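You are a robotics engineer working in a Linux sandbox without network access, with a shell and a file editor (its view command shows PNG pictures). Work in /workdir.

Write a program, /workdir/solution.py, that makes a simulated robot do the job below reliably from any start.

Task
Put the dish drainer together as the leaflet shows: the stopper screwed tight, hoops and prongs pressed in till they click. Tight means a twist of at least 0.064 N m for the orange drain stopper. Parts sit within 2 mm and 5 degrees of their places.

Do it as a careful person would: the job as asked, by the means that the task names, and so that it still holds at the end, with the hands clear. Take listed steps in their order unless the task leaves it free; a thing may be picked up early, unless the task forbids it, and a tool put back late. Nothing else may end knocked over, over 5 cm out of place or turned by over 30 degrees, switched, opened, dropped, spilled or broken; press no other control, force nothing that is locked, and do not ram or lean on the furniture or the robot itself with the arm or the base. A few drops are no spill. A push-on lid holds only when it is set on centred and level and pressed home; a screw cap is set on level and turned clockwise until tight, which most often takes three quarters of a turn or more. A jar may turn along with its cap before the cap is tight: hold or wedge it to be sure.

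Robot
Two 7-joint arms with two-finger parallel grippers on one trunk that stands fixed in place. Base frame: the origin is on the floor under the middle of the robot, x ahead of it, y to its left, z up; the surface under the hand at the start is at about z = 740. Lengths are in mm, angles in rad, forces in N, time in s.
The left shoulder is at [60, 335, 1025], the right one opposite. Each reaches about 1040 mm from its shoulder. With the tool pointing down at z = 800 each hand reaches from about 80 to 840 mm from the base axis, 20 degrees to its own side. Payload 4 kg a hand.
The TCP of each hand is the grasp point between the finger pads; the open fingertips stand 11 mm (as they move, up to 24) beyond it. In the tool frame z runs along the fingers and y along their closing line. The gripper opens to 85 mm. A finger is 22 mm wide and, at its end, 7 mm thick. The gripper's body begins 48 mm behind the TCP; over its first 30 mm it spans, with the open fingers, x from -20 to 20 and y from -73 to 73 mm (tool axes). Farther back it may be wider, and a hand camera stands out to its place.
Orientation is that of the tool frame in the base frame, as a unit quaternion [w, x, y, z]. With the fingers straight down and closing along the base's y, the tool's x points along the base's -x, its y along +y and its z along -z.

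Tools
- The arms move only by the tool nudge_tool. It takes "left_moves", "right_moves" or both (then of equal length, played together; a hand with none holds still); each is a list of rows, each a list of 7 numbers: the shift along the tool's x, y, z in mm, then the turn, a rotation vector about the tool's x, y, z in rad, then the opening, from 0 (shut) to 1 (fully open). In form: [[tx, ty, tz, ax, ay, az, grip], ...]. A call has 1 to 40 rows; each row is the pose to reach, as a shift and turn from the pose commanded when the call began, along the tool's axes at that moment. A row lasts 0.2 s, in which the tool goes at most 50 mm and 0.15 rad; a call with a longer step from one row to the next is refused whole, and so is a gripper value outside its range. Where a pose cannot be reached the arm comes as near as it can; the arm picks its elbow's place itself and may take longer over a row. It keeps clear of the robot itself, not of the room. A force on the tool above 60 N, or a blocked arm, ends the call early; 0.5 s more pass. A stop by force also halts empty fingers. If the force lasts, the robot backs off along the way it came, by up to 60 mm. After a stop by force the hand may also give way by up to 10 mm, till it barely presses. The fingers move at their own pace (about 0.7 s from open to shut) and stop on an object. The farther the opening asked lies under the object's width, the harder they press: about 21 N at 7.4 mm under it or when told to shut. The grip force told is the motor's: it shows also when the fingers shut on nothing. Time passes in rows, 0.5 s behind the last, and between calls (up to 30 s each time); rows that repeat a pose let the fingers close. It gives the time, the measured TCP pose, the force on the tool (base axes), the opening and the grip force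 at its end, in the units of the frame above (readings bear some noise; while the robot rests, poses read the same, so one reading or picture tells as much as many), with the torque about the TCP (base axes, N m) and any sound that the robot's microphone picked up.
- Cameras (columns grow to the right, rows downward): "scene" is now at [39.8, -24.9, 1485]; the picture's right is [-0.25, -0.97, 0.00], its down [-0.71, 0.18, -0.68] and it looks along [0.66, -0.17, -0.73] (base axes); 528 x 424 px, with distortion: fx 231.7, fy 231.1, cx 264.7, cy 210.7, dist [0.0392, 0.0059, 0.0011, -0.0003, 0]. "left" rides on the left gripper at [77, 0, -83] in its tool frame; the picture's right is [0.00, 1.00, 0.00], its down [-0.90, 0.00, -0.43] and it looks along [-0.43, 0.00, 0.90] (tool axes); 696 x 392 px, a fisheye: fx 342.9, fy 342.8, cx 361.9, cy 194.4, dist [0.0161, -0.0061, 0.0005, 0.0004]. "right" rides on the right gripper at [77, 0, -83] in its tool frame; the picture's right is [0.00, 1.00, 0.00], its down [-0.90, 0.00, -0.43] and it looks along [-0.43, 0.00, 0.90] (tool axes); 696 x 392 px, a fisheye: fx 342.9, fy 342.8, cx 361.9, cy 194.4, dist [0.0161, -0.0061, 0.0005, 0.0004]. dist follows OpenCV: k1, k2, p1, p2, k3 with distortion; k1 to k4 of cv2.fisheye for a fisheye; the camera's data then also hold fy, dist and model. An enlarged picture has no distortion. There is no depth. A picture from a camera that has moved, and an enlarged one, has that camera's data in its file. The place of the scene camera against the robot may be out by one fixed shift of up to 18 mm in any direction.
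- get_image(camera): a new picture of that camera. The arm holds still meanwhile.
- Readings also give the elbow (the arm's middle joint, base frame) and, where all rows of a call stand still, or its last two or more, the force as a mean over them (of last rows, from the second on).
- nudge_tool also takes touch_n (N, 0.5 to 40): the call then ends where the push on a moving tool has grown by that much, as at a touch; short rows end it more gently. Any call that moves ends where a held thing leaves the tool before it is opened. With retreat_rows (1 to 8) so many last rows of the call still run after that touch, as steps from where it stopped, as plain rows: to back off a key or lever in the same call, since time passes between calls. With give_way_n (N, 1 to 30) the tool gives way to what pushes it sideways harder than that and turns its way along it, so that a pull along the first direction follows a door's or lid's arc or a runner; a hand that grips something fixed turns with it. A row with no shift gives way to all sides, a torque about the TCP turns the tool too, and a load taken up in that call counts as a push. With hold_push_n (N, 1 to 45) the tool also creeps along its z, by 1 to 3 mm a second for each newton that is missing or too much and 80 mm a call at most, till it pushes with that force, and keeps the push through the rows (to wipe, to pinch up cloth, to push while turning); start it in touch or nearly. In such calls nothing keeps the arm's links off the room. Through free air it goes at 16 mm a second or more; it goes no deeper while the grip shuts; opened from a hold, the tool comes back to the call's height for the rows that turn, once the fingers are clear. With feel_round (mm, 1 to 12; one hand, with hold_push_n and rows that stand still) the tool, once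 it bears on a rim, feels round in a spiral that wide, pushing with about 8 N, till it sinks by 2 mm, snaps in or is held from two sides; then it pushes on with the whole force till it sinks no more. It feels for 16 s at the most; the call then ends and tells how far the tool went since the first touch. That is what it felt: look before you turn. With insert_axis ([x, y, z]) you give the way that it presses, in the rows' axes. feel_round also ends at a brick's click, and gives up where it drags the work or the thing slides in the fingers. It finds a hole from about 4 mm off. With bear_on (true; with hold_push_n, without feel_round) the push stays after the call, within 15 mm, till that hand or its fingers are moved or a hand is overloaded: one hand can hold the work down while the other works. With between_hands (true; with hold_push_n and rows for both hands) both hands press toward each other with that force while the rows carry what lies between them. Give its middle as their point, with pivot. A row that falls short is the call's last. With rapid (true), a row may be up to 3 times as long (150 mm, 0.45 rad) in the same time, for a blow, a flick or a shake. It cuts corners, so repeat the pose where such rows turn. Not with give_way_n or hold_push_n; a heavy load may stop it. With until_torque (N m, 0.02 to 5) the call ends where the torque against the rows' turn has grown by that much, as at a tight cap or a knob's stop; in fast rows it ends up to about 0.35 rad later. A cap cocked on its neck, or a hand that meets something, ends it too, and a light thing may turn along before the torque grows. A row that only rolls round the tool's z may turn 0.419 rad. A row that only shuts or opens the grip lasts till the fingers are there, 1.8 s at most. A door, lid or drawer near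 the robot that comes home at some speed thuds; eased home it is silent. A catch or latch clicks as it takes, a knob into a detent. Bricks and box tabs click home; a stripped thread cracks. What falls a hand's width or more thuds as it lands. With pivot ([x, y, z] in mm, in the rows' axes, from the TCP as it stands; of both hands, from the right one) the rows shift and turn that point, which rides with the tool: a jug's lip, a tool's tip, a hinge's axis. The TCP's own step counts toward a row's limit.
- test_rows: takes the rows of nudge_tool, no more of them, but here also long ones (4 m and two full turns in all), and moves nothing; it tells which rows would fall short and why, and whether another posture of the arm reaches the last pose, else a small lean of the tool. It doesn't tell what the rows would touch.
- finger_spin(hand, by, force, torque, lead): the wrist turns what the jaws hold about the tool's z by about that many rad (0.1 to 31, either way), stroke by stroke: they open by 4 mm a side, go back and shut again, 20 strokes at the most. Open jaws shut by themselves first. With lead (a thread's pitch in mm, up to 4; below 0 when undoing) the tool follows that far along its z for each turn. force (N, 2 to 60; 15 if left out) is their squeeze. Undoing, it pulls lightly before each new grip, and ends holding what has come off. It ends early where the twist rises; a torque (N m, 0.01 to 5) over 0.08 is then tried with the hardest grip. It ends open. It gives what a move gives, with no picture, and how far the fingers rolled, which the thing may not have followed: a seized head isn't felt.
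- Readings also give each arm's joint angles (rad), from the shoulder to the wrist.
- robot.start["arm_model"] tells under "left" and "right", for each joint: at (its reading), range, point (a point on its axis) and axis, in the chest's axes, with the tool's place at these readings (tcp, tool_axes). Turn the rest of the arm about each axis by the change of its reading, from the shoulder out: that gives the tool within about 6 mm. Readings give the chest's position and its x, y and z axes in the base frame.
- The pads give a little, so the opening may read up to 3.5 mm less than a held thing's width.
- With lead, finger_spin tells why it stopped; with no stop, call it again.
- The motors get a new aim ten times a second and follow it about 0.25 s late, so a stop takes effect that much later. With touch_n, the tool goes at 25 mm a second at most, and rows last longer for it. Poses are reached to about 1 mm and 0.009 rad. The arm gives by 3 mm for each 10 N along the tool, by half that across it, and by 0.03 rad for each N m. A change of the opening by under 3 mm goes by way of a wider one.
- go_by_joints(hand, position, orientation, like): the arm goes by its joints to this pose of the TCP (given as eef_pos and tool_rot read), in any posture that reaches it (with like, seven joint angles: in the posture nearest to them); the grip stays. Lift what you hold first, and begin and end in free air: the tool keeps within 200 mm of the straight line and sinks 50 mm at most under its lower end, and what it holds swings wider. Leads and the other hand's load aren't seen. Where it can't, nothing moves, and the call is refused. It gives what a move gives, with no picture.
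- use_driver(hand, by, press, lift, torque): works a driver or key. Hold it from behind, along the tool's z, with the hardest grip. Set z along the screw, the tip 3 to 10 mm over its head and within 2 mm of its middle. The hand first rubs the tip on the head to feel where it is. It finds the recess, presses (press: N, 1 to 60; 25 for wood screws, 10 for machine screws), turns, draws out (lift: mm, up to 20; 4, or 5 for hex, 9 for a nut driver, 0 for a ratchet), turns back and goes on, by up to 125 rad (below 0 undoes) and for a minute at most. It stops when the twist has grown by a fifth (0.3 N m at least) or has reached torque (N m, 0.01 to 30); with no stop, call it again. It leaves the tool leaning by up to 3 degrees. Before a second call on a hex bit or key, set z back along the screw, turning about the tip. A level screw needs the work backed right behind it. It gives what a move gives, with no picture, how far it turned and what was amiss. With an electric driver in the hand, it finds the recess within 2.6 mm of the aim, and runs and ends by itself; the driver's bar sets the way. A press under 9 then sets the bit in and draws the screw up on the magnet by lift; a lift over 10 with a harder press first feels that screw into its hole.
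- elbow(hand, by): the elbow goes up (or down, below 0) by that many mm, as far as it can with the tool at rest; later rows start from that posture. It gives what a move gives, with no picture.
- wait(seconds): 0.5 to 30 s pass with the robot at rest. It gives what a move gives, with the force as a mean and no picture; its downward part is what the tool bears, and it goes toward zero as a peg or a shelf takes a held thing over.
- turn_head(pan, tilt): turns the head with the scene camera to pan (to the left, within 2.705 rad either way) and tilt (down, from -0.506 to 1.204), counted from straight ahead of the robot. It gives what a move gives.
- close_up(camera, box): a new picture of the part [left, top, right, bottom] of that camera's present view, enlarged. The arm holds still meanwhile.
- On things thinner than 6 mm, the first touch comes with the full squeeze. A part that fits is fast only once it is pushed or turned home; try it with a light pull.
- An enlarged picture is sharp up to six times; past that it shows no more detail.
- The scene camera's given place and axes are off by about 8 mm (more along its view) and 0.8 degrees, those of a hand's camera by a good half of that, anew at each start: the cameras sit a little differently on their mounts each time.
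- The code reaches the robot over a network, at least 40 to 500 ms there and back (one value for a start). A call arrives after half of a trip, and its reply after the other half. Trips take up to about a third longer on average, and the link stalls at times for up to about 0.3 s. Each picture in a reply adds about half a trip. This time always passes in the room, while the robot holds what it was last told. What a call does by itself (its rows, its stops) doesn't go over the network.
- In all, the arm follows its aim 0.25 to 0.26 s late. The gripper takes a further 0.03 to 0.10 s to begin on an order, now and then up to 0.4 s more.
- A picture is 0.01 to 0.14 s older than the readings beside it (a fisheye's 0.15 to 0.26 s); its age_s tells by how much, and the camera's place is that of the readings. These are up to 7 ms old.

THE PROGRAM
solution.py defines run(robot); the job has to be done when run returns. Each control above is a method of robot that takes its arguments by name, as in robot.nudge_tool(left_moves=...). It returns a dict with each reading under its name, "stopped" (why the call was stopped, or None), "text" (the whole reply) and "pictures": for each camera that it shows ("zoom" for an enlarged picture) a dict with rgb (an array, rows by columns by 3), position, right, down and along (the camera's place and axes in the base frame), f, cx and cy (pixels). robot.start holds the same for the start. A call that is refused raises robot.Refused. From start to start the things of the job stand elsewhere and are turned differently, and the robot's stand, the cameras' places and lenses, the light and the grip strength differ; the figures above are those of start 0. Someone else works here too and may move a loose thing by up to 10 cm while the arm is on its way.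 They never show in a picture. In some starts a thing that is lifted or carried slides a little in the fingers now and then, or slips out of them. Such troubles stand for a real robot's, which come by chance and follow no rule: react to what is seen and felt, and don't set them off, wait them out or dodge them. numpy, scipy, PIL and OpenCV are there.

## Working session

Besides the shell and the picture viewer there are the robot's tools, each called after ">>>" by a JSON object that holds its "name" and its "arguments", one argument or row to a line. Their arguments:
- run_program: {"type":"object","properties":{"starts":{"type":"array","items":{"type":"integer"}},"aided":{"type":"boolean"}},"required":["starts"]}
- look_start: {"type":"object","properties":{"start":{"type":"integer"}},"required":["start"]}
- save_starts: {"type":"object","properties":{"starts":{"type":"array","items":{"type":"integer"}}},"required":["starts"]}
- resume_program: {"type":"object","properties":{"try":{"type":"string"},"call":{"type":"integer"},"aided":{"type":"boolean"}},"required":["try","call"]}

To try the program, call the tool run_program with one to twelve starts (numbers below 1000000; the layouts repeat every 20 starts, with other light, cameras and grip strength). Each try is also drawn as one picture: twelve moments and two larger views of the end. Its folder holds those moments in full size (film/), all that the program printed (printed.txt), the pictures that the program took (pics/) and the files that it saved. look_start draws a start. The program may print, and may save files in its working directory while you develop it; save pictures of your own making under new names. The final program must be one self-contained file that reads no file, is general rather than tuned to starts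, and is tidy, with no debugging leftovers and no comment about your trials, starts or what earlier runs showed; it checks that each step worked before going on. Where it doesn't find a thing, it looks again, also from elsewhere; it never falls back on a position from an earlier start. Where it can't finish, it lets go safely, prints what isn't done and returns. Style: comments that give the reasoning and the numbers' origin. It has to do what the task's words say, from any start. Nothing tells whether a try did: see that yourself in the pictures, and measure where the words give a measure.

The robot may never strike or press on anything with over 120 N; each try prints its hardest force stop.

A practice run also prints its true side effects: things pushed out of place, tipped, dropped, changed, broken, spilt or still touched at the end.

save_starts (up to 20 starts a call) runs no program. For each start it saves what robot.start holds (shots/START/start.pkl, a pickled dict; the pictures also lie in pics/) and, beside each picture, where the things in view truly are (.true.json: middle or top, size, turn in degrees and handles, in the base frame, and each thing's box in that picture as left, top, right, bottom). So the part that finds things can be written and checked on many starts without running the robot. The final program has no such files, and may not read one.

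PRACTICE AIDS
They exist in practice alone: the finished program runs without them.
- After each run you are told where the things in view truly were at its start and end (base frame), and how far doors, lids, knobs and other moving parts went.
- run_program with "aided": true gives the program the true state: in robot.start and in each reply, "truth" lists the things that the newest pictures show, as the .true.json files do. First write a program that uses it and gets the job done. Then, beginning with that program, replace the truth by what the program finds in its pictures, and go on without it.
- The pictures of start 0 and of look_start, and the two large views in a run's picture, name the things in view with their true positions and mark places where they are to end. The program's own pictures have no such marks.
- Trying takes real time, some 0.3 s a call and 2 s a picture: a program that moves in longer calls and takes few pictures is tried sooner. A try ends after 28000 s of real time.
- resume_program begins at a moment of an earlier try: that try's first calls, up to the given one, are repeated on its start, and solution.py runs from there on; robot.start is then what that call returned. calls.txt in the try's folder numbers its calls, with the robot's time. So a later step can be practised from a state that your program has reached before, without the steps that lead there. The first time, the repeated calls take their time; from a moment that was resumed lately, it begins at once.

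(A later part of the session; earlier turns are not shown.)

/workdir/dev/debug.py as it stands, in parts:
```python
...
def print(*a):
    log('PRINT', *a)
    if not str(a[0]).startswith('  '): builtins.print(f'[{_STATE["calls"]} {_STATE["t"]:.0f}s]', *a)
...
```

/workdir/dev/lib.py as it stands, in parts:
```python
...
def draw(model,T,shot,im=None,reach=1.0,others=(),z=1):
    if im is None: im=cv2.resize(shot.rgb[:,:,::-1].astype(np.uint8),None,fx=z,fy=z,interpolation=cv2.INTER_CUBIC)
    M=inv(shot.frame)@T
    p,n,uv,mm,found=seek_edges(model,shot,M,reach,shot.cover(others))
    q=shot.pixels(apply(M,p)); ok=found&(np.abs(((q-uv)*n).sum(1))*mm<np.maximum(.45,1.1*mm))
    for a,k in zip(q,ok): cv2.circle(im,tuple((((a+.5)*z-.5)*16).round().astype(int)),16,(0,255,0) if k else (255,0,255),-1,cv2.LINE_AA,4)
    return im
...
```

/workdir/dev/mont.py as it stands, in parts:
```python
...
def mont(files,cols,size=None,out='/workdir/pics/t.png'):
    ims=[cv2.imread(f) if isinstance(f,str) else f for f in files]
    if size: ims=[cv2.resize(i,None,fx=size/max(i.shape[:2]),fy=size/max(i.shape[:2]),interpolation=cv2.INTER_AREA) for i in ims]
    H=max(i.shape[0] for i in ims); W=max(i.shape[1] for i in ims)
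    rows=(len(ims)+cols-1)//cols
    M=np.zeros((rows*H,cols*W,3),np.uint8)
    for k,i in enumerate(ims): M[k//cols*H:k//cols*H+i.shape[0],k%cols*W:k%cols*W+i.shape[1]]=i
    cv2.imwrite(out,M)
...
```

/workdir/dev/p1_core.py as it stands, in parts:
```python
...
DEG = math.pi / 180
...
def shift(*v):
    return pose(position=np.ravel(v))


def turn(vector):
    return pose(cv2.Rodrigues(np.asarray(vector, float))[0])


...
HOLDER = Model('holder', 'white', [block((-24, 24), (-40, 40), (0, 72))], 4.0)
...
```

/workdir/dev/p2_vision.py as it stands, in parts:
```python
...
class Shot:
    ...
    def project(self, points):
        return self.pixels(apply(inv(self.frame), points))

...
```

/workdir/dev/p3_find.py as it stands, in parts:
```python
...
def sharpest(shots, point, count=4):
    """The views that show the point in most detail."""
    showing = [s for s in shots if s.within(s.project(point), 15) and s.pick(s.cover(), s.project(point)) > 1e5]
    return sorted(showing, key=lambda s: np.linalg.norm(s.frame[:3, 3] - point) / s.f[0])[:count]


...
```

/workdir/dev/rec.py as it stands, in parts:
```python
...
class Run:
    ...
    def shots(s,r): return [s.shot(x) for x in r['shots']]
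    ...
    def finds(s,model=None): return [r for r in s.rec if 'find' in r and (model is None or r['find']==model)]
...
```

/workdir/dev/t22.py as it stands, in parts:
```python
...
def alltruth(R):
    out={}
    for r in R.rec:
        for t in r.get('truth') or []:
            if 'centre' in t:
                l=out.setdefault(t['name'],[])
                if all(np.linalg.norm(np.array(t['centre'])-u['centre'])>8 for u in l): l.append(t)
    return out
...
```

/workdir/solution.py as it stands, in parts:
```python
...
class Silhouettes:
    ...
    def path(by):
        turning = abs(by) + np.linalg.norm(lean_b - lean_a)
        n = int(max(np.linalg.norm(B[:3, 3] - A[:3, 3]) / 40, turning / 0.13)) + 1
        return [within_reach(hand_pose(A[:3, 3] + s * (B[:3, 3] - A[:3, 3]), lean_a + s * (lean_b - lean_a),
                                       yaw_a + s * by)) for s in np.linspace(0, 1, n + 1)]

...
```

```bash
cd /workdir/dev; cat debug.py; echo ------; cat mode_survey.py; echo ------; cat rec.py; echo ------; cat lib.py; echo -----; cat t22.py; echo ------; cat t24.py; ls; ls ../runs
```

```text
# ======== dev only
import pickle, time as _time, traceback, builtins
_LOG = open('log.txt', 'w')
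_STATE = dict(t=0.0, pic=0, truth={}, rec=[], depth=0, calls=0)
def log(*a):
    builtins.print(f'[{_STATE["calls"]:4d} {_STATE["t"]:6.1f}]', *a, file=_LOG, flush=True)
def print(*a):
    log('PRINT', *a)
    if not str(a[0]).startswith('  '): builtins.print(f'[{_STATE["calls"]} {_STATE["t"]:.0f}s]', *a)
def _p(T, m=None):
    c = T[:3, 3] if m is None else apply(T, m.centre)
    return f'{np.round(c, 1).tolist()} tilt {angle(T[:3, 2], Z if m else -Z) / DEG:.1f} yaw {(yaw_of(T) if m else yaw_of(inv(swing(-Z, T[:3, 2])) @ T @ DOWN)) / DEG:.1f}'
def _truth(m, T):
    c = apply(T, m.centre); best = None
    for t in _STATE['truth']:
        if m.name in t['name'] and 'board' not in t['name'] and (best is None or np.linalg.norm(c - t['centre']) < np.linalg.norm(c - best['centre'])): best = t
    return '' if best is None else f' | err {np.round(c - best["centre"], 1).tolist()} true tilt {best.get("tilt")} yaw {best.get("yaw")}'
class _Proxy:
    def __init__(self, robot):
        self._r = robot; self.start = robot.start; self.Refused = robot.Refused
    def __getattr__(self, name):
        f = getattr(self._r, name)
        def g(**k):
            o = f(**k); _STATE['calls'] += 1
            if 'truth' in o and o.get('pictures'):
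                _STATE['truth'] = o['truth'] or []; _STATE['rec'].append(dict(truth=_STATE['truth'], call=_STATE['calls']))
            for p in o.get('pictures', {}).values():
                p['call'] = _STATE['calls']
            if 't' in o:
                _STATE['t'] = o['t']
            if 'right_eef_pos' in o and name != 'wait':
                opts = {a: b for a, b in k.items() if 'moves' not in a and a != 'insert_axis'}
                heard = [l for l in o['text'].split('\n') if l.startswith('heard') or l.startswith('felt') or 'short' in l]
                log('    ', name[:5], len(k.get('right_moves', [])), opts or '', _p(read_pose(o, 'right')), 'F', o['right_wrist_force'], 'gap', o['right_finger_gap'], 'q', np.round(o['right_joint angles'], 1).tolist(), (o['stopped'] or '').replace(' (right hand)', '').replace('; the commanded pose is now the measured one', '').replace('the force on the tool changed by as much as was asked', 'TOUCH')[:150], heard or '')
            return o
        return g
_shot_init = Shot.__init__
def _init(self, picture, gap, *a):
    _shot_init(self, picture, gap, *a); self.call = picture.get('call', 0)
Shot.__init__ = _init
_refine = refine
def refine(model, T, shots, sigma, reaches, others=(), axes=np.eye(4), centre=None):
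    P, q = _refine(model, T, shots, sigma, reaches, others, axes, centre)
    if not _STATE['depth']:
        log('  fit', model.name, 'pics', [s.call for s in shots], 'q %.2f' % q, 'moved %.1f' % np.linalg.norm(apply(P - T, model.corners), axis=1).max(), _p(P, model), _truth(model, P))
        _STATE['rec'].append(dict(model=model.name, T=T, P=P, q=q, sigma=sigma, reaches=reaches, axes=axes, centre=centre, others=[(m.name, U) for m, U in others],
                                  shots=[(s.call, s.gap, inv(s.given) @ s.frame, s.tint) for s in shots]))
    return P, q
_find_parts = find_parts
def find_parts(model, count, shots, low, high, known):
    _STATE['depth'] += 1; t = _time.process_time()
    F = _find_parts(model, count, shots, low, high, known); _STATE['depth'] -= 1
    log('find', model.name, len(F), 'of', count, 'pics', [s.call for s in shots], '%.1fs' % (_time.process_time() - t))
    for f in F: log('     ', _p(f.pose, model), _truth(model, f.pose) if len(shots) < 4 else '')
    _STATE['rec'].append(dict(find=model.name, count=count, low=low, high=high, others=[(m.name, U) for m, U in known], found=[f.pose for f in F],
                              shots=[(s.call, s.gap, inv(s.given) @ s.frame, s.tint) for s in shots]))
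    return F
_calibrate = calibrate
def calibrate(T, shots):
    r = _calibrate(T, shots); log('calibrate', np.round(r[0][:3, 3], 1), np.round(rotvec(r[0]), 4), _p(r[1], BASE), np.round(r[2], 2), _truth(BASE, r[1])); return r
_plan_pick = plan_pick
def plan_pick(scene, part, targets, now):
    t = _time.process_time(); r = _plan_pick(scene, part, targets, now)
    log('plan', part.model.name, _p(part.pose, part.model), len(targets), '%.1fs' % (_time.process_time() - t), None if r is None else f'grasp {np.round(r[0].tool[:3, 3], 1).tolist()} tilt {angle(r[0].tool[:3, 2], -Z) / DEG:.0f} cost {r[0].cost:.2f} pick {r[1].cost:.2f} gap {r[1].gap}')
    return r
for _n in ('survey', 'find_base', 'study', 'take', 'deliver', 'insert', 'fasten', 'put_down', 'screw', 'recover', 'install', 'finish', 'press', 'inspect'):
    if hasattr(Job, _n):
        def _wrap(f, n):
            def g(self, *a, **k):
                log('==', n, *[x.model.name for x in a if isinstance(x, Thing)]); return f(self, *a, **k)
            return g
        setattr(Job, _n, _wrap(getattr(Job, _n), _n))
_run = run
def run(robot):
    try: _run(_Proxy(robot))
    except Exception: log(traceback.format_exc()); builtins.print(traceback.format_exc()[-1500:])
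    finally: pickle.dump(_STATE['rec'], open('rec.pkl', 'wb')); log('END')
------


def _work(self):
    left = read_pose(self.arm.reply, 'left')
    self.arm.call('nudge_tool', left_moves=rows_through(left, [pose(left[:3, :3], LEFT_PARK)], 1.0))
    self.survey(wide=False)
    _STATE['rec'].append(dict(base=self.scene.base))
Job.work = _work
def _find_parts(*a): return []
------
from lib import *
import json
from PIL import Image
MODELS={m.name:m for m in (STOPPER,PRONG,HOOP,HOLDER,DIVIDER,BASE,HOOP_BOARD,FITTINGS_BOARD)}
class Run:
    def __init__(s,name):
        s.dir=glob.glob(f'/workdir/runs/{name}*')[0]
        s.rec=pickle.load(open(s.dir+'/rec.pkl','rb'))
        calls=[int(l.split()[0]) for l in open(s.dir+'/calls.txt') if l.split()[3] in('get_image','close_up')]
        files=sorted((f for f in glob.glob(s.dir+'/pics/*.png') if not os.path.basename(f).startswith('000_')),key=lambda f:int(os.path.basename(f).split('_')[0]))
        s.files=dict(zip(calls,files)); s.n=(len(calls),len(files))
    def picture(s,call):
        f=s.files[call]; d=json.load(open(f[:-4]+'.json')); d['rgb']=np.array(Image.open(f).convert('RGB')); return d
    def shot(s,spec):
        call,gap,lens,tint=spec; sh=Shot(s.picture(call),gap,lens,tint); sh.call=call; return sh
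    def shots(s,r): return [s.shot(x) for x in r['shots']]
    def fits(s,model=None,call=None):
        return [r for r in s.rec if 'P' in r and (model is None or r['model']==model) and (call is None or call in [x[0] for x in r['shots']])]
    def finds(s,model=None): return [r for r in s.rec if 'find' in r and (model is None or r['find']==model)]
def others(r): return [Thing(MODELS[n],T) for n,T in r['others']]
def save(ims,cols,size,name='t'):
    fs=[]
    for i,im in enumerate(ims):
        cv2.imwrite(f'/tmp/m{i}.png',im); fs.append(f'/tmp/m{i}.png')
    os.system(f'python3 /workdir/dev/mont.py {cols} {size} '+' '.join(fs))
------
import sys,glob,time,pickle,os
exec(''.join(open(f).read() for f in sorted(glob.glob('/workdir/dev/p[0-9]_*.py'))))
sys.path.insert(0,'/workdir/dev')
from mont import mont
def load(run,name):
    o=pickle.load(open(f'/workdir/runs/{run}/{name}.pkl','rb')); return list(o['pictures'].values())[0]
def draw(model,T,shot,im=None,reach=1.0,others=(),z=1):
    if im is None: im=cv2.resize(shot.rgb[:,:,::-1].astype(np.uint8),None,fx=z,fy=z,interpolation=cv2.INTER_CUBIC)
    M=inv(shot.frame)@T
    p,n,uv,mm,found=seek_edges(model,shot,M,reach,shot.cover(others))
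    q=shot.pixels(apply(M,p)); ok=found&(np.abs(((q-uv)*n).sum(1))*mm<np.maximum(.45,1.1*mm))
    for a,k in zip(q,ok): cv2.circle(im,tuple((((a+.5)*z-.5)*16).round().astype(int)),16,(0,255,0) if k else (255,0,255),-1,cv2.LINE_AA,4)
    return im
def dataset(run):
    return pickle.load(open(f'/workdir/runs/{run}/data.pkl','rb'))
def bgr(p): return np.ascontiguousarray((p.rgb if isinstance(p,Shot) else p['rgb'])[:,:,::-1]).astype(np.uint8)
RUNS=sorted(os.path.basename(os.path.dirname(f)) for f in glob.glob('/workdir/runs/0[01][09]_*/data.pkl'))
def truths(D):
    out={}
    for d in D:
        for t in d['truth'] or []: out.setdefault(t['name'],{})[tuple(np.round(np.array(t['centre'])/20+.013))]=t
    R={}
    for k,v in out.items():
        l=[]
        for t in v.values():
            if all(np.linalg.norm(np.array(t['centre'])-u['centre'])>8 for u in l): l.append(t)
        R[k]=l
    return R
def shots_of(D,tag,lens=np.eye(4),kind=None):
    tint=tint_of([Shot(d['picture'],d['gap'],lens) for d in D if d['tag']=='over'],740)
    return [Shot(d['picture'],d['gap'],lens,tint) for d in D if d['tag'].startswith(tag) and (kind is None or (kind=='raw')==('model' in d['picture']))]
-----
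from rec import *
from multiprocessing import Pool
cv2.setNumThreads(1)
def alltruth(R):
    out={}
    for r in R.rec:
        for t in r.get('truth') or []:
            if 'centre' in t:
                l=out.setdefault(t['name'],[])
                if all(np.linalg.norm(np.array(t['centre'])-u['centre'])>8 for u in l): l.append(t)
    return out
def one(name):
    R=Run(name); r=R.finds()[0]; S=R.shots(r); TR=alltruth(R); base=[x['base'] for x in R.rec if 'base' in x][0]
    line=name[-2:]; loose=[]
    for model,count in ((PRONG,4),(DIVIDER,1),(STOPPER,1),(HOLDER,1),(HOOP,6)):
        if len(sys.argv)>1 and model.name not in sys.argv[1]: continue
        t0=time.time(); F=find_parts(model,count,S,r['low'],r['high'],loose); loose+=F
        tr=[t for k,l in TR.items() if model.name in k and 'board' not in k for t in l]
        errs=[]
        for f in F:
            c=apply(f.pose,model.centre); t=min(tr,key=lambda t:np.linalg.norm(c-t['centre']))
            errs.append((np.linalg.norm(c-t['centre']),abs(angle(f.pose[:3,2],Z)/DEG-t['tilt'])))
        e=np.array(errs).reshape(-1,2); bad=len(F)<count or e[:,0].max()>3.5 or e[:,1].max()>4
        line+=f' | {"**" if bad else ""}{model.name} {len(F)} {e[:,0].max() if len(e) else 0:.1f}mm {e[:,1].max() if len(e) else 0:.0f}d {time.time()-t0:.0f}s'
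    for board,model,places in BOARDS:
        b=find_board(board,model,places,loose,S,r['low'][2])
        if b and board.name in TR:
            t=TR[board.name][0]; line+=f' | {board.name[:3]} {np.linalg.norm(b.pose[:2,3]-t["centre"][:2]):.0f}'
    return line
if __name__=='__main__':
    names=[os.path.basename(d) for d in sorted(glob.glob('/workdir/runs/01[34]_*'))]
    if len(sys.argv)>2: names=[n for n in names if n[-2:] in sys.argv[2:]]
    with Pool(2) as p:
        for l in p.imap(one,names): print(l,flush=True)
------
from t22 import *
HS=[(x,y+l) for x,y in HOOP_STANDS for l in (-40,40)]+PRONG_STANDS
HB=[(x+21,y+l) for x,y in HOOP_STANDS for l in (-40,40)]+[(x+30,y) for x,y in PRONG_STANDS]+[(x,y-22) for x,y in PRONG_STANDS]
FS=[(-55,-60),(-35,-60),(-15,-60),(35,-68),(35,-52),(35,-60)]; FB=[(8,-60),(-75,-60),(60,-60),(-35,-80),(-35,-40),(35,-85),(35,-35),(-105,-60)]
def one(name):
    R=Run(name); r=R.finds()[0]; S=R.shots(r); TR=alltruth(R); base=[x['base'] for x in R.rec if 'base' in x][0]
    t0=time.time(); P=Plan(S,base[2,3]); t1=time.time()
    a,qa=P.find_board(HOOP_BOARD,HS,HB,[Thing(BASE,base)]); b,qb=P.find_board(FITTINGS_BOARD,FS,FB,[Thing(BASE,base),a])
    line=f'{name[-2:]} {t1-t0:.1f}s {time.time()-t1:.1f}s'
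    for f,q in((a,qa),(b,qb)):
        t=TR[f.model.name][0]; line+=f' | {q:.2f} {np.linalg.norm(f.pose[:2,3]-t["centre"][:2]):.1f} yaw {wrapped(yaw_of(f.pose)-t["yaw"]*DEG)/DEG:.1f}'
    line+=' open '+str([bool(P.at(P.open,np.array(t['centre']))) for k,l in TR.items() for t in l if 'holder' in k or 'stopper' in k])
    im=np.dstack([P.open*100,np.clip(P.stands,0,1)*255,P.wood*100]).astype(np.uint8)[::-1,::-1]
    return line,np.ascontiguousarray(im)
if __name__=='__main__':
    names=[os.path.basename(d) for d in sorted(glob.glob('/workdir/runs/01[34]_*'))]
    with Pool(2) as p: out=p.map(one,names)
    for l,_ in out: print(l)
    mont([o[1] for o in out[:12]],3,600)
ba.pkl
ba.py
base0.py
build.sh
cal.pkl
cal3.pkl
collect.py
debug.py
lib.py
mode_survey.py
mont.py
off.py
old_collect_solution.py
p1_core.py
p2_vision.py
p3_find.py
p4_arm.py
p5_plan.py
p6_job.py
poses.pkl
rec.py
samples.pkl
t1.py
t10.py
t11.py
t12.py
t2.py
t20.py
t21.py
t22.py
t23.py
t24.py
t3.py
t4.py
t5.py
t6.py
t7.py
t8.py
t9.py
v1.py
v2.py
002_start3
003_start3
004_start3
005_start3
006_start3
007_start3
008_start3
009_start0
009_start11
009_start12
009_start5
010_start101
010_start103
010_start104
010_start108
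010_start110
010_start117
010_start118
010_start119
011_start1
011_start3
012_start1
012_start3
013_start20
013_start21
013_start22
013_start23
013_start24
013_start25
013_start26
013_start27
013_start28
013_start29
014_start30
014_start31
014_start32
014_start33
014_start34
014_start35
014_start36
014_start37
014_start38
014_start39
```

View /workdir/start0/pics/000_scene.png

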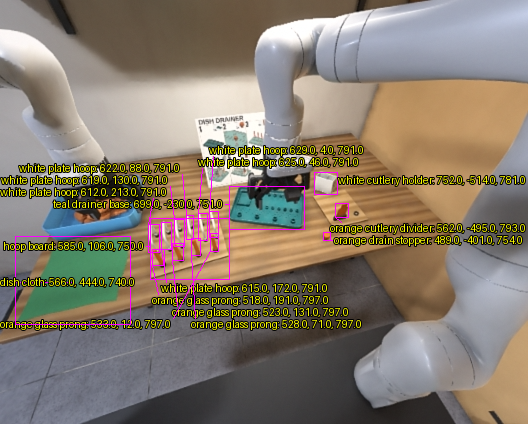

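```bash
cd /workdir/dev; cat mont.py; cat t23.py; ls ../runs/013_start20; ls ../runs/013_start20/pics | head -50; cat ../truth.py; python3 ../truth.py 2>/dev/null | head -40
```

```text
import sys,cv2,numpy as np
def mont(files,cols,size=None,out='/workdir/pics/t.png'):
    ims=[cv2.imread(f) if isinstance(f,str) else f for f in files]
    if size: ims=[cv2.resize(i,None,fx=size/max(i.shape[:2]),fy=size/max(i.shape[:2]),interpolation=cv2.INTER_AREA) for i in ims]
    H=max(i.shape[0] for i in ims); W=max(i.shape[1] for i in ims)
    rows=(len(ims)+cols-1)//cols
    M=np.zeros((rows*H,cols*W,3),np.uint8)
    for k,i in enumerate(ims): M[k//cols*H:k//cols*H+i.shape[0],k%cols*W:k%cols*W+i.shape[1]]=i
    cv2.imwrite(out,M)
if __name__=='__main__':
    mont(sys.argv[3:],int(sys.argv[1]),int(sys.argv[2]))
from rec import *
ims=[]
for name in sys.argv[1:]:
    R=Run('01[34]_start'+name); r=R.finds()[0]; S=R.shots(r); low,high=r['low'],r['high']
    def plan(f,z,red):
        V=[s.plan_view(f(s),low[:2],(high-low)[:2],low[2]+z,2.0) for s in S]
        A=np.array([np.where(ok if v.ndim==2 else ok[...,None],v,np.nan) for v,ok in V])
        return np.nan_to_num(red(A,axis=0))
    import warnings; warnings.simplefilter('ignore')
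    a=plan(lambda s:s.rgb,5,np.nanmedian)[:,:,::-1]
    w=plan(lambda s:s.colour('wood'),0,np.nanmean); k=plan(lambda s:s.colour('black'),16,np.nanmean); wh=plan(lambda s:s.colour('white'),75,np.nanmean)
    for im in (a,np.dstack([w]*3)*255,np.dstack([wh,wh,np.maximum(wh,k)])*255): ims.append(np.ascontiguousarray(im[::-1,::-1]).astype(np.uint8))
save(ims,3,600)
calls.txt
film
film.png
log.txt
pics
printed.txt
rec.pkl
solution.py
000_left.json
000_left.png
000_right.json
000_right.png
000_scene.json
000_scene.png
005_right.json
005_right.png
009_right.json
009_right.png
013_right.json
013_right.png
016_right.json
016_right.png
020_right.json
020_right.png
023_right.json
023_right.png
027_right.json
027_right.png
030_right.json
030_right.png
034_right.json
034_right.png
038_right.json
038_right.png
042_right.json
042_right.png
046_right.json
046_right.png
050_right.json
050_right.png
053_right.json
053_right.png
057_right.json
057_right.png
061_right.json
061_right.png
064_right.json
064_right.png
068_right.json
068_right.png
072_right.json
072_right.png
import json,glob
def things(s):
    out={}
    for c in ['scene','left','right']:
        for t in json.load(open(f'/workdir/shots/{s}/pics/000_{c}.true.json'))['things']:
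            out[(t['name'],tuple(t['centre']))]=t
    return list(out.values())
if __name__=='__main__':
  import pickle
  for s in range(20):
    T=things(s)
    d=pickle.load(open(f'shots/{s}/start.pkl','rb'))
    print('---',s,d['left_eef_pos'],d['right_eef_pos'])
    seen={}
    for t in T:
        seen.setdefault(t['name'],[]).append(t)
    for n,l in seen.items():
        t=l[0]
        print('  ',len(l),n,t['centre'],t.get('size'),t.get('yaw'),t.get('tilt'))
```

```bash
cd /workdir/dev; cat > t25.py <<'E'
from t22 import *
names=[os.path.basename(d) for d in sorted(glob.glob('/workdir/runs/01[34]_*'))]
for n in names:
    R=Run(n); TR=alltruth(R)
    def f(k):
        l=[t for kk,ll in TR.items() if k in kk for t in ll]
        if not l: return '-'
        t=l[0]; return f"{t['centre'][0]:.0f},{t['centre'][1]:.0f},{t['centre'][2]:.0f} y{t.get('yaw',0):.0f} t{t.get('tilt',0):.0f}"
    print(n[-2:],'| B',f('base'),'| H',f('holder'),'| S',f('stopper'),'| F',f('fittings'),'| HB',f('hoop board'),'| L',f('leaf'))
print(TR.keys())
E
export OMP_NUM_THREADS=1 OPENBLAS_NUM_THREADS=1; python3 t25.py; python3 t23.py 21 24 31 38
```

```text
20 | B 699,-230,751 y67 t0 | H 752,-513,781 y131 t7 | S 489,-401,754 y13 t0 | F 623,-527,754 y-88 t0 | HB 585,106,750 y-85 t0 | L 983,-205,873 y-90 t0
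21 | B 587,-243,751 y83 t0 | H 368,-366,776 y-65 t0 | S 618,-460,754 y31 t0 | F 488,-524,754 y-91 t0 | HB 517,129,750 y-86 t0 | L 857,-287,873 y-85 t0
22 | B 514,-224,751 y145 t0 | H 478,-560,785 y80 t0 | S 635,-513,754 y32 t0 | F 487,-513,754 y-96 t0 | HB 522,107,750 y-86 t0 | L 850,-224,873 y-100 t0
23 | B 391,-167,751 y86 t0 | H 517,-391,785 y72 t0 | S 411,-423,763 y82 t0 | F 440,-457,754 y-88 t0 | HB 437,156,750 y-76 t0 | L 811,-114,873 y-103 t0
24 | B 672,-226,751 y89 t0 | H 731,-507,785 y15 t0 | S 596,-476,754 y-75 t0 | F 733,-514,754 y-85 t0 | HB 712,105,750 y-81 t0 | L 1062,-151,873 y-105 t0
25 | B 409,-186,751 y179 t0 | H 408,-478,785 y-128 t0 | S 386,-326,753 y-15 t90 | F 388,-430,754 y-98 t0 | HB 404,155,750 y-83 t0 | L 783,-234,873 y-96 t0
26 | B 527,-223,751 y18 t0 | H 509,-598,785 y147 t0 | S 512,-429,754 y-120 t0 | F 445,-562,754 y-93 t0 | HB 445,76,750 y-85 t0 | L 834,-238,873 y-89 t0
27 | B 495,-194,751 y179 t0 | H 580,-476,776 y-161 t0 | S 516,-416,763 y82 t0 | F 438,-468,754 y-93 t0 | HB 440,173,750 y-88 t0 | L 808,-53,873 y-94 t0
28 | B 475,-277,751 y-19 t0 | H 519,-607,782 y81 t8 | S 251,-444,754 y14 t0 | F 393,-566,754 y-83 t0 | HB 399,85,750 y-94 t0 | L 781,-279,873 y-88 t0
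29 | B 511,-303,751 y-92 t0 | H 317,-536,776 y88 t0 | S 340,-686,754 y-127 t0 | F 478,-606,754 y-90 t0 | HB 464,15,750 y-96 t0 | L 799,-296,873 y-78 t0
30 | B 497,-270,751 y169 t0 | H 512,-580,782 y-160 t13 | S 469,-488,763 y155 t0 | F 391,-553,754 y-80 t0 | HB 411,63,750 y-81 t0 | L 780,-250,873 y-90 t0
31 | B 417,-297,751 y156 t0 | H 412,-701,782 y129 t8 | S 237,-550,754 y-101 t0 | F 384,-586,754 y-106 t0 | HB 384,72,750 y-86 t0 | L 773,-350,873 y-84 t0
32 | B 465,-210,751 y-81 t0 | H 382,-500,785 y3 t0 | S 501,-508,752 y-107 t65 | F 394,-534,754 y-74 t0 | HB 391,114,750 y-100 t0 | L 764,-82,873 y-80 t0
33 | B 435,-204,751 y91 t0 | H 246,-485,776 y175 t0 | S 488,-392,754 y-137 t0 | F 424,-544,754 y-60 t0 | HB 401,122,750 y-94 t0 | L 762,-174,873 y-93 t0
34 | B 500,-334,751 y-158 t0 | H 468,-632,785 y17 t0 | S 290,-438,754 y-150 t0 | F 460,-605,754 y-102 t0 | HB 456,33,750 y-93 t0 | L 804,-397,873 y-91 t0
35 | B 411,-198,751 y-90 t0 | H 256,-348,776 y161 t0 | S 509,-377,754 y170 t0 | F 429,-518,754 y-77 t0 | HB 376,129,750 y-94 t0 | L 768,-108,873 y-109 t0
36 | B 505,-313,751 y-16 t0 | H 497,-635,785 y-49 t0 | S 291,-512,754 y178 t0 | F 439,-582,754 y-97 t0 | HB 470,9,750 y-93 t0 | L 829,-252,873 y-92 t0
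37 | B 509,-200,751 y90 t0 | H 341,-266,776 y-55 t0 | S 425,-590,763 y-18 t0 | F 387,-507,754 y-107 t0 | HB 388,106,750 y-85 t0 | L 772,-151,873 y-85 t0
38 | B 517,-219,751 y2 t0 | H 458,-667,776 y-76 t0 | S 287,-495,754 y-170 t180 | F 446,-522,754 y-80 t0 | HB 467,72,750 y-87 t0 | L 808,-339,873 y-93 t0
39 | B 589,-200,751 y178 t0 | H 484,-451,782 y80 t11 | S 642,-503,754 y-50 t0 | F 488,-550,754 y-80 t0 | HB 516,63,750 y-86 t0 | L 865,-226,873 y-88 t0
dict_keys(['teal drainer base', 'white cutlery holder', 'orange cutlery divider', 'white plate hoop', 'orange glass prong', 'orange drain stopper', 'dish cloth', 'dish drainer leaflet', 'fittings board', 'hoop board'])
```

View /workdir/pics/t.png

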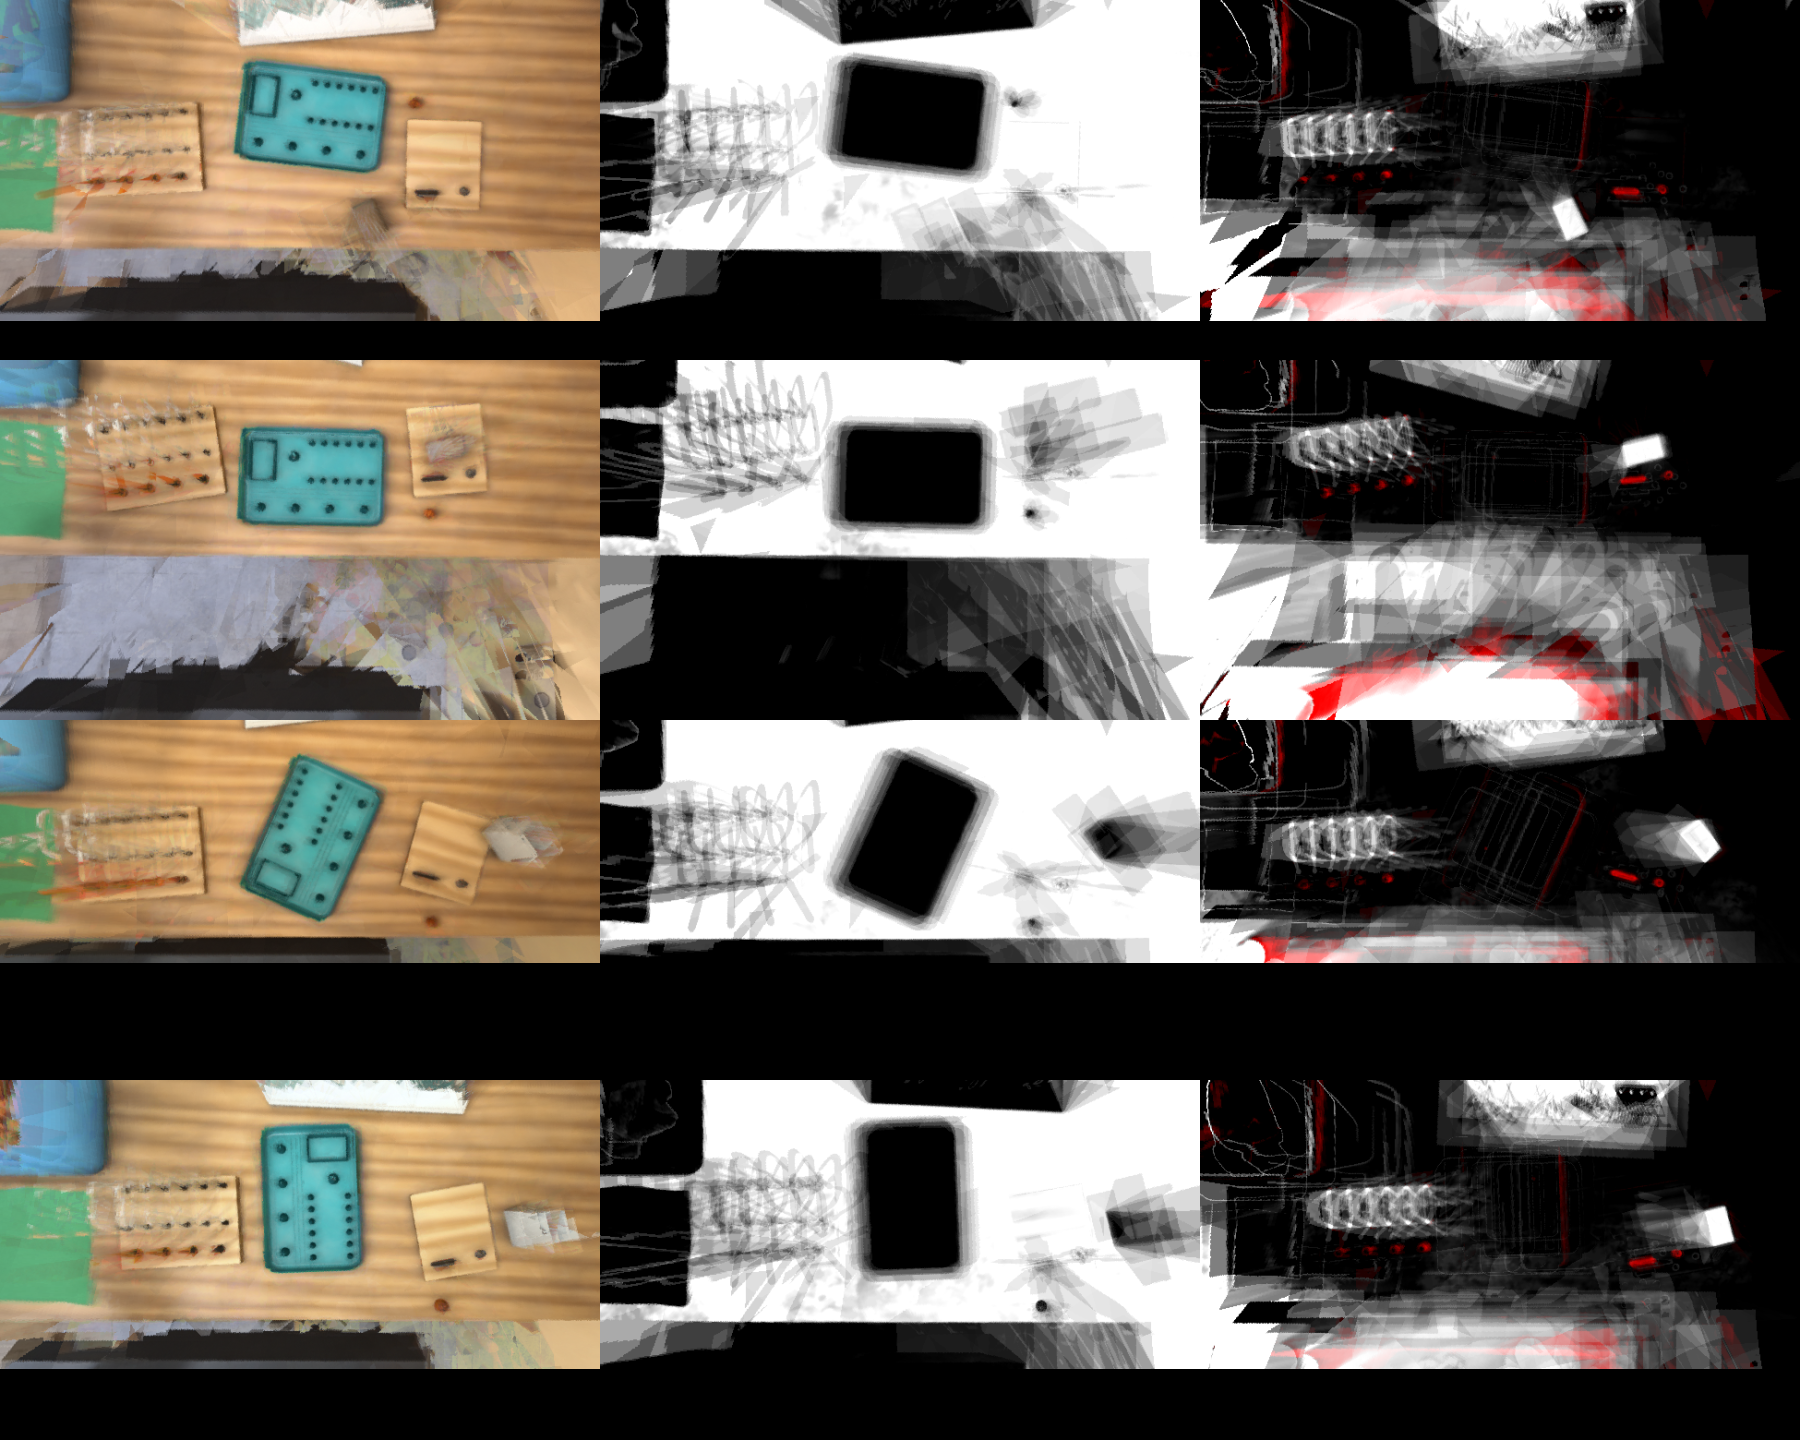

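```bash
cd /workdir/dev; cat > t26.py <<'E'
from t22 import *
# holder as seen in the survey views, with true pose drawn
ims=[]
for n in sys.argv[1:]:
    R=Run('01[34]_start'+n); r=R.finds()[0]; S=R.shots(r); TR=alltruth(R)
    t=TR['white cutlery holder'][0]; T=shift(t['centre'])@turn(Z*t['yaw']*DEG)@shift(-HOLDER.centre)
    for s in sharpest(S,np.array(t['centre']),4):
        im=draw(HOLDER,T,s,z=3,reach=1.5); u,v=(s.project(np.array(t['centre']))*3).astype(int)
        im=cv2.copyMakeBorder(im,250,250,250,250,0); ims.append(im[v+50:v+450,u+50:u+450].copy())
mont(ims,4,400)
E
export OMP_NUM_THREADS=1 OPENBLAS_NUM_THREADS=1; python3 t26.py 21 24 33
```

```text
(no output)
```

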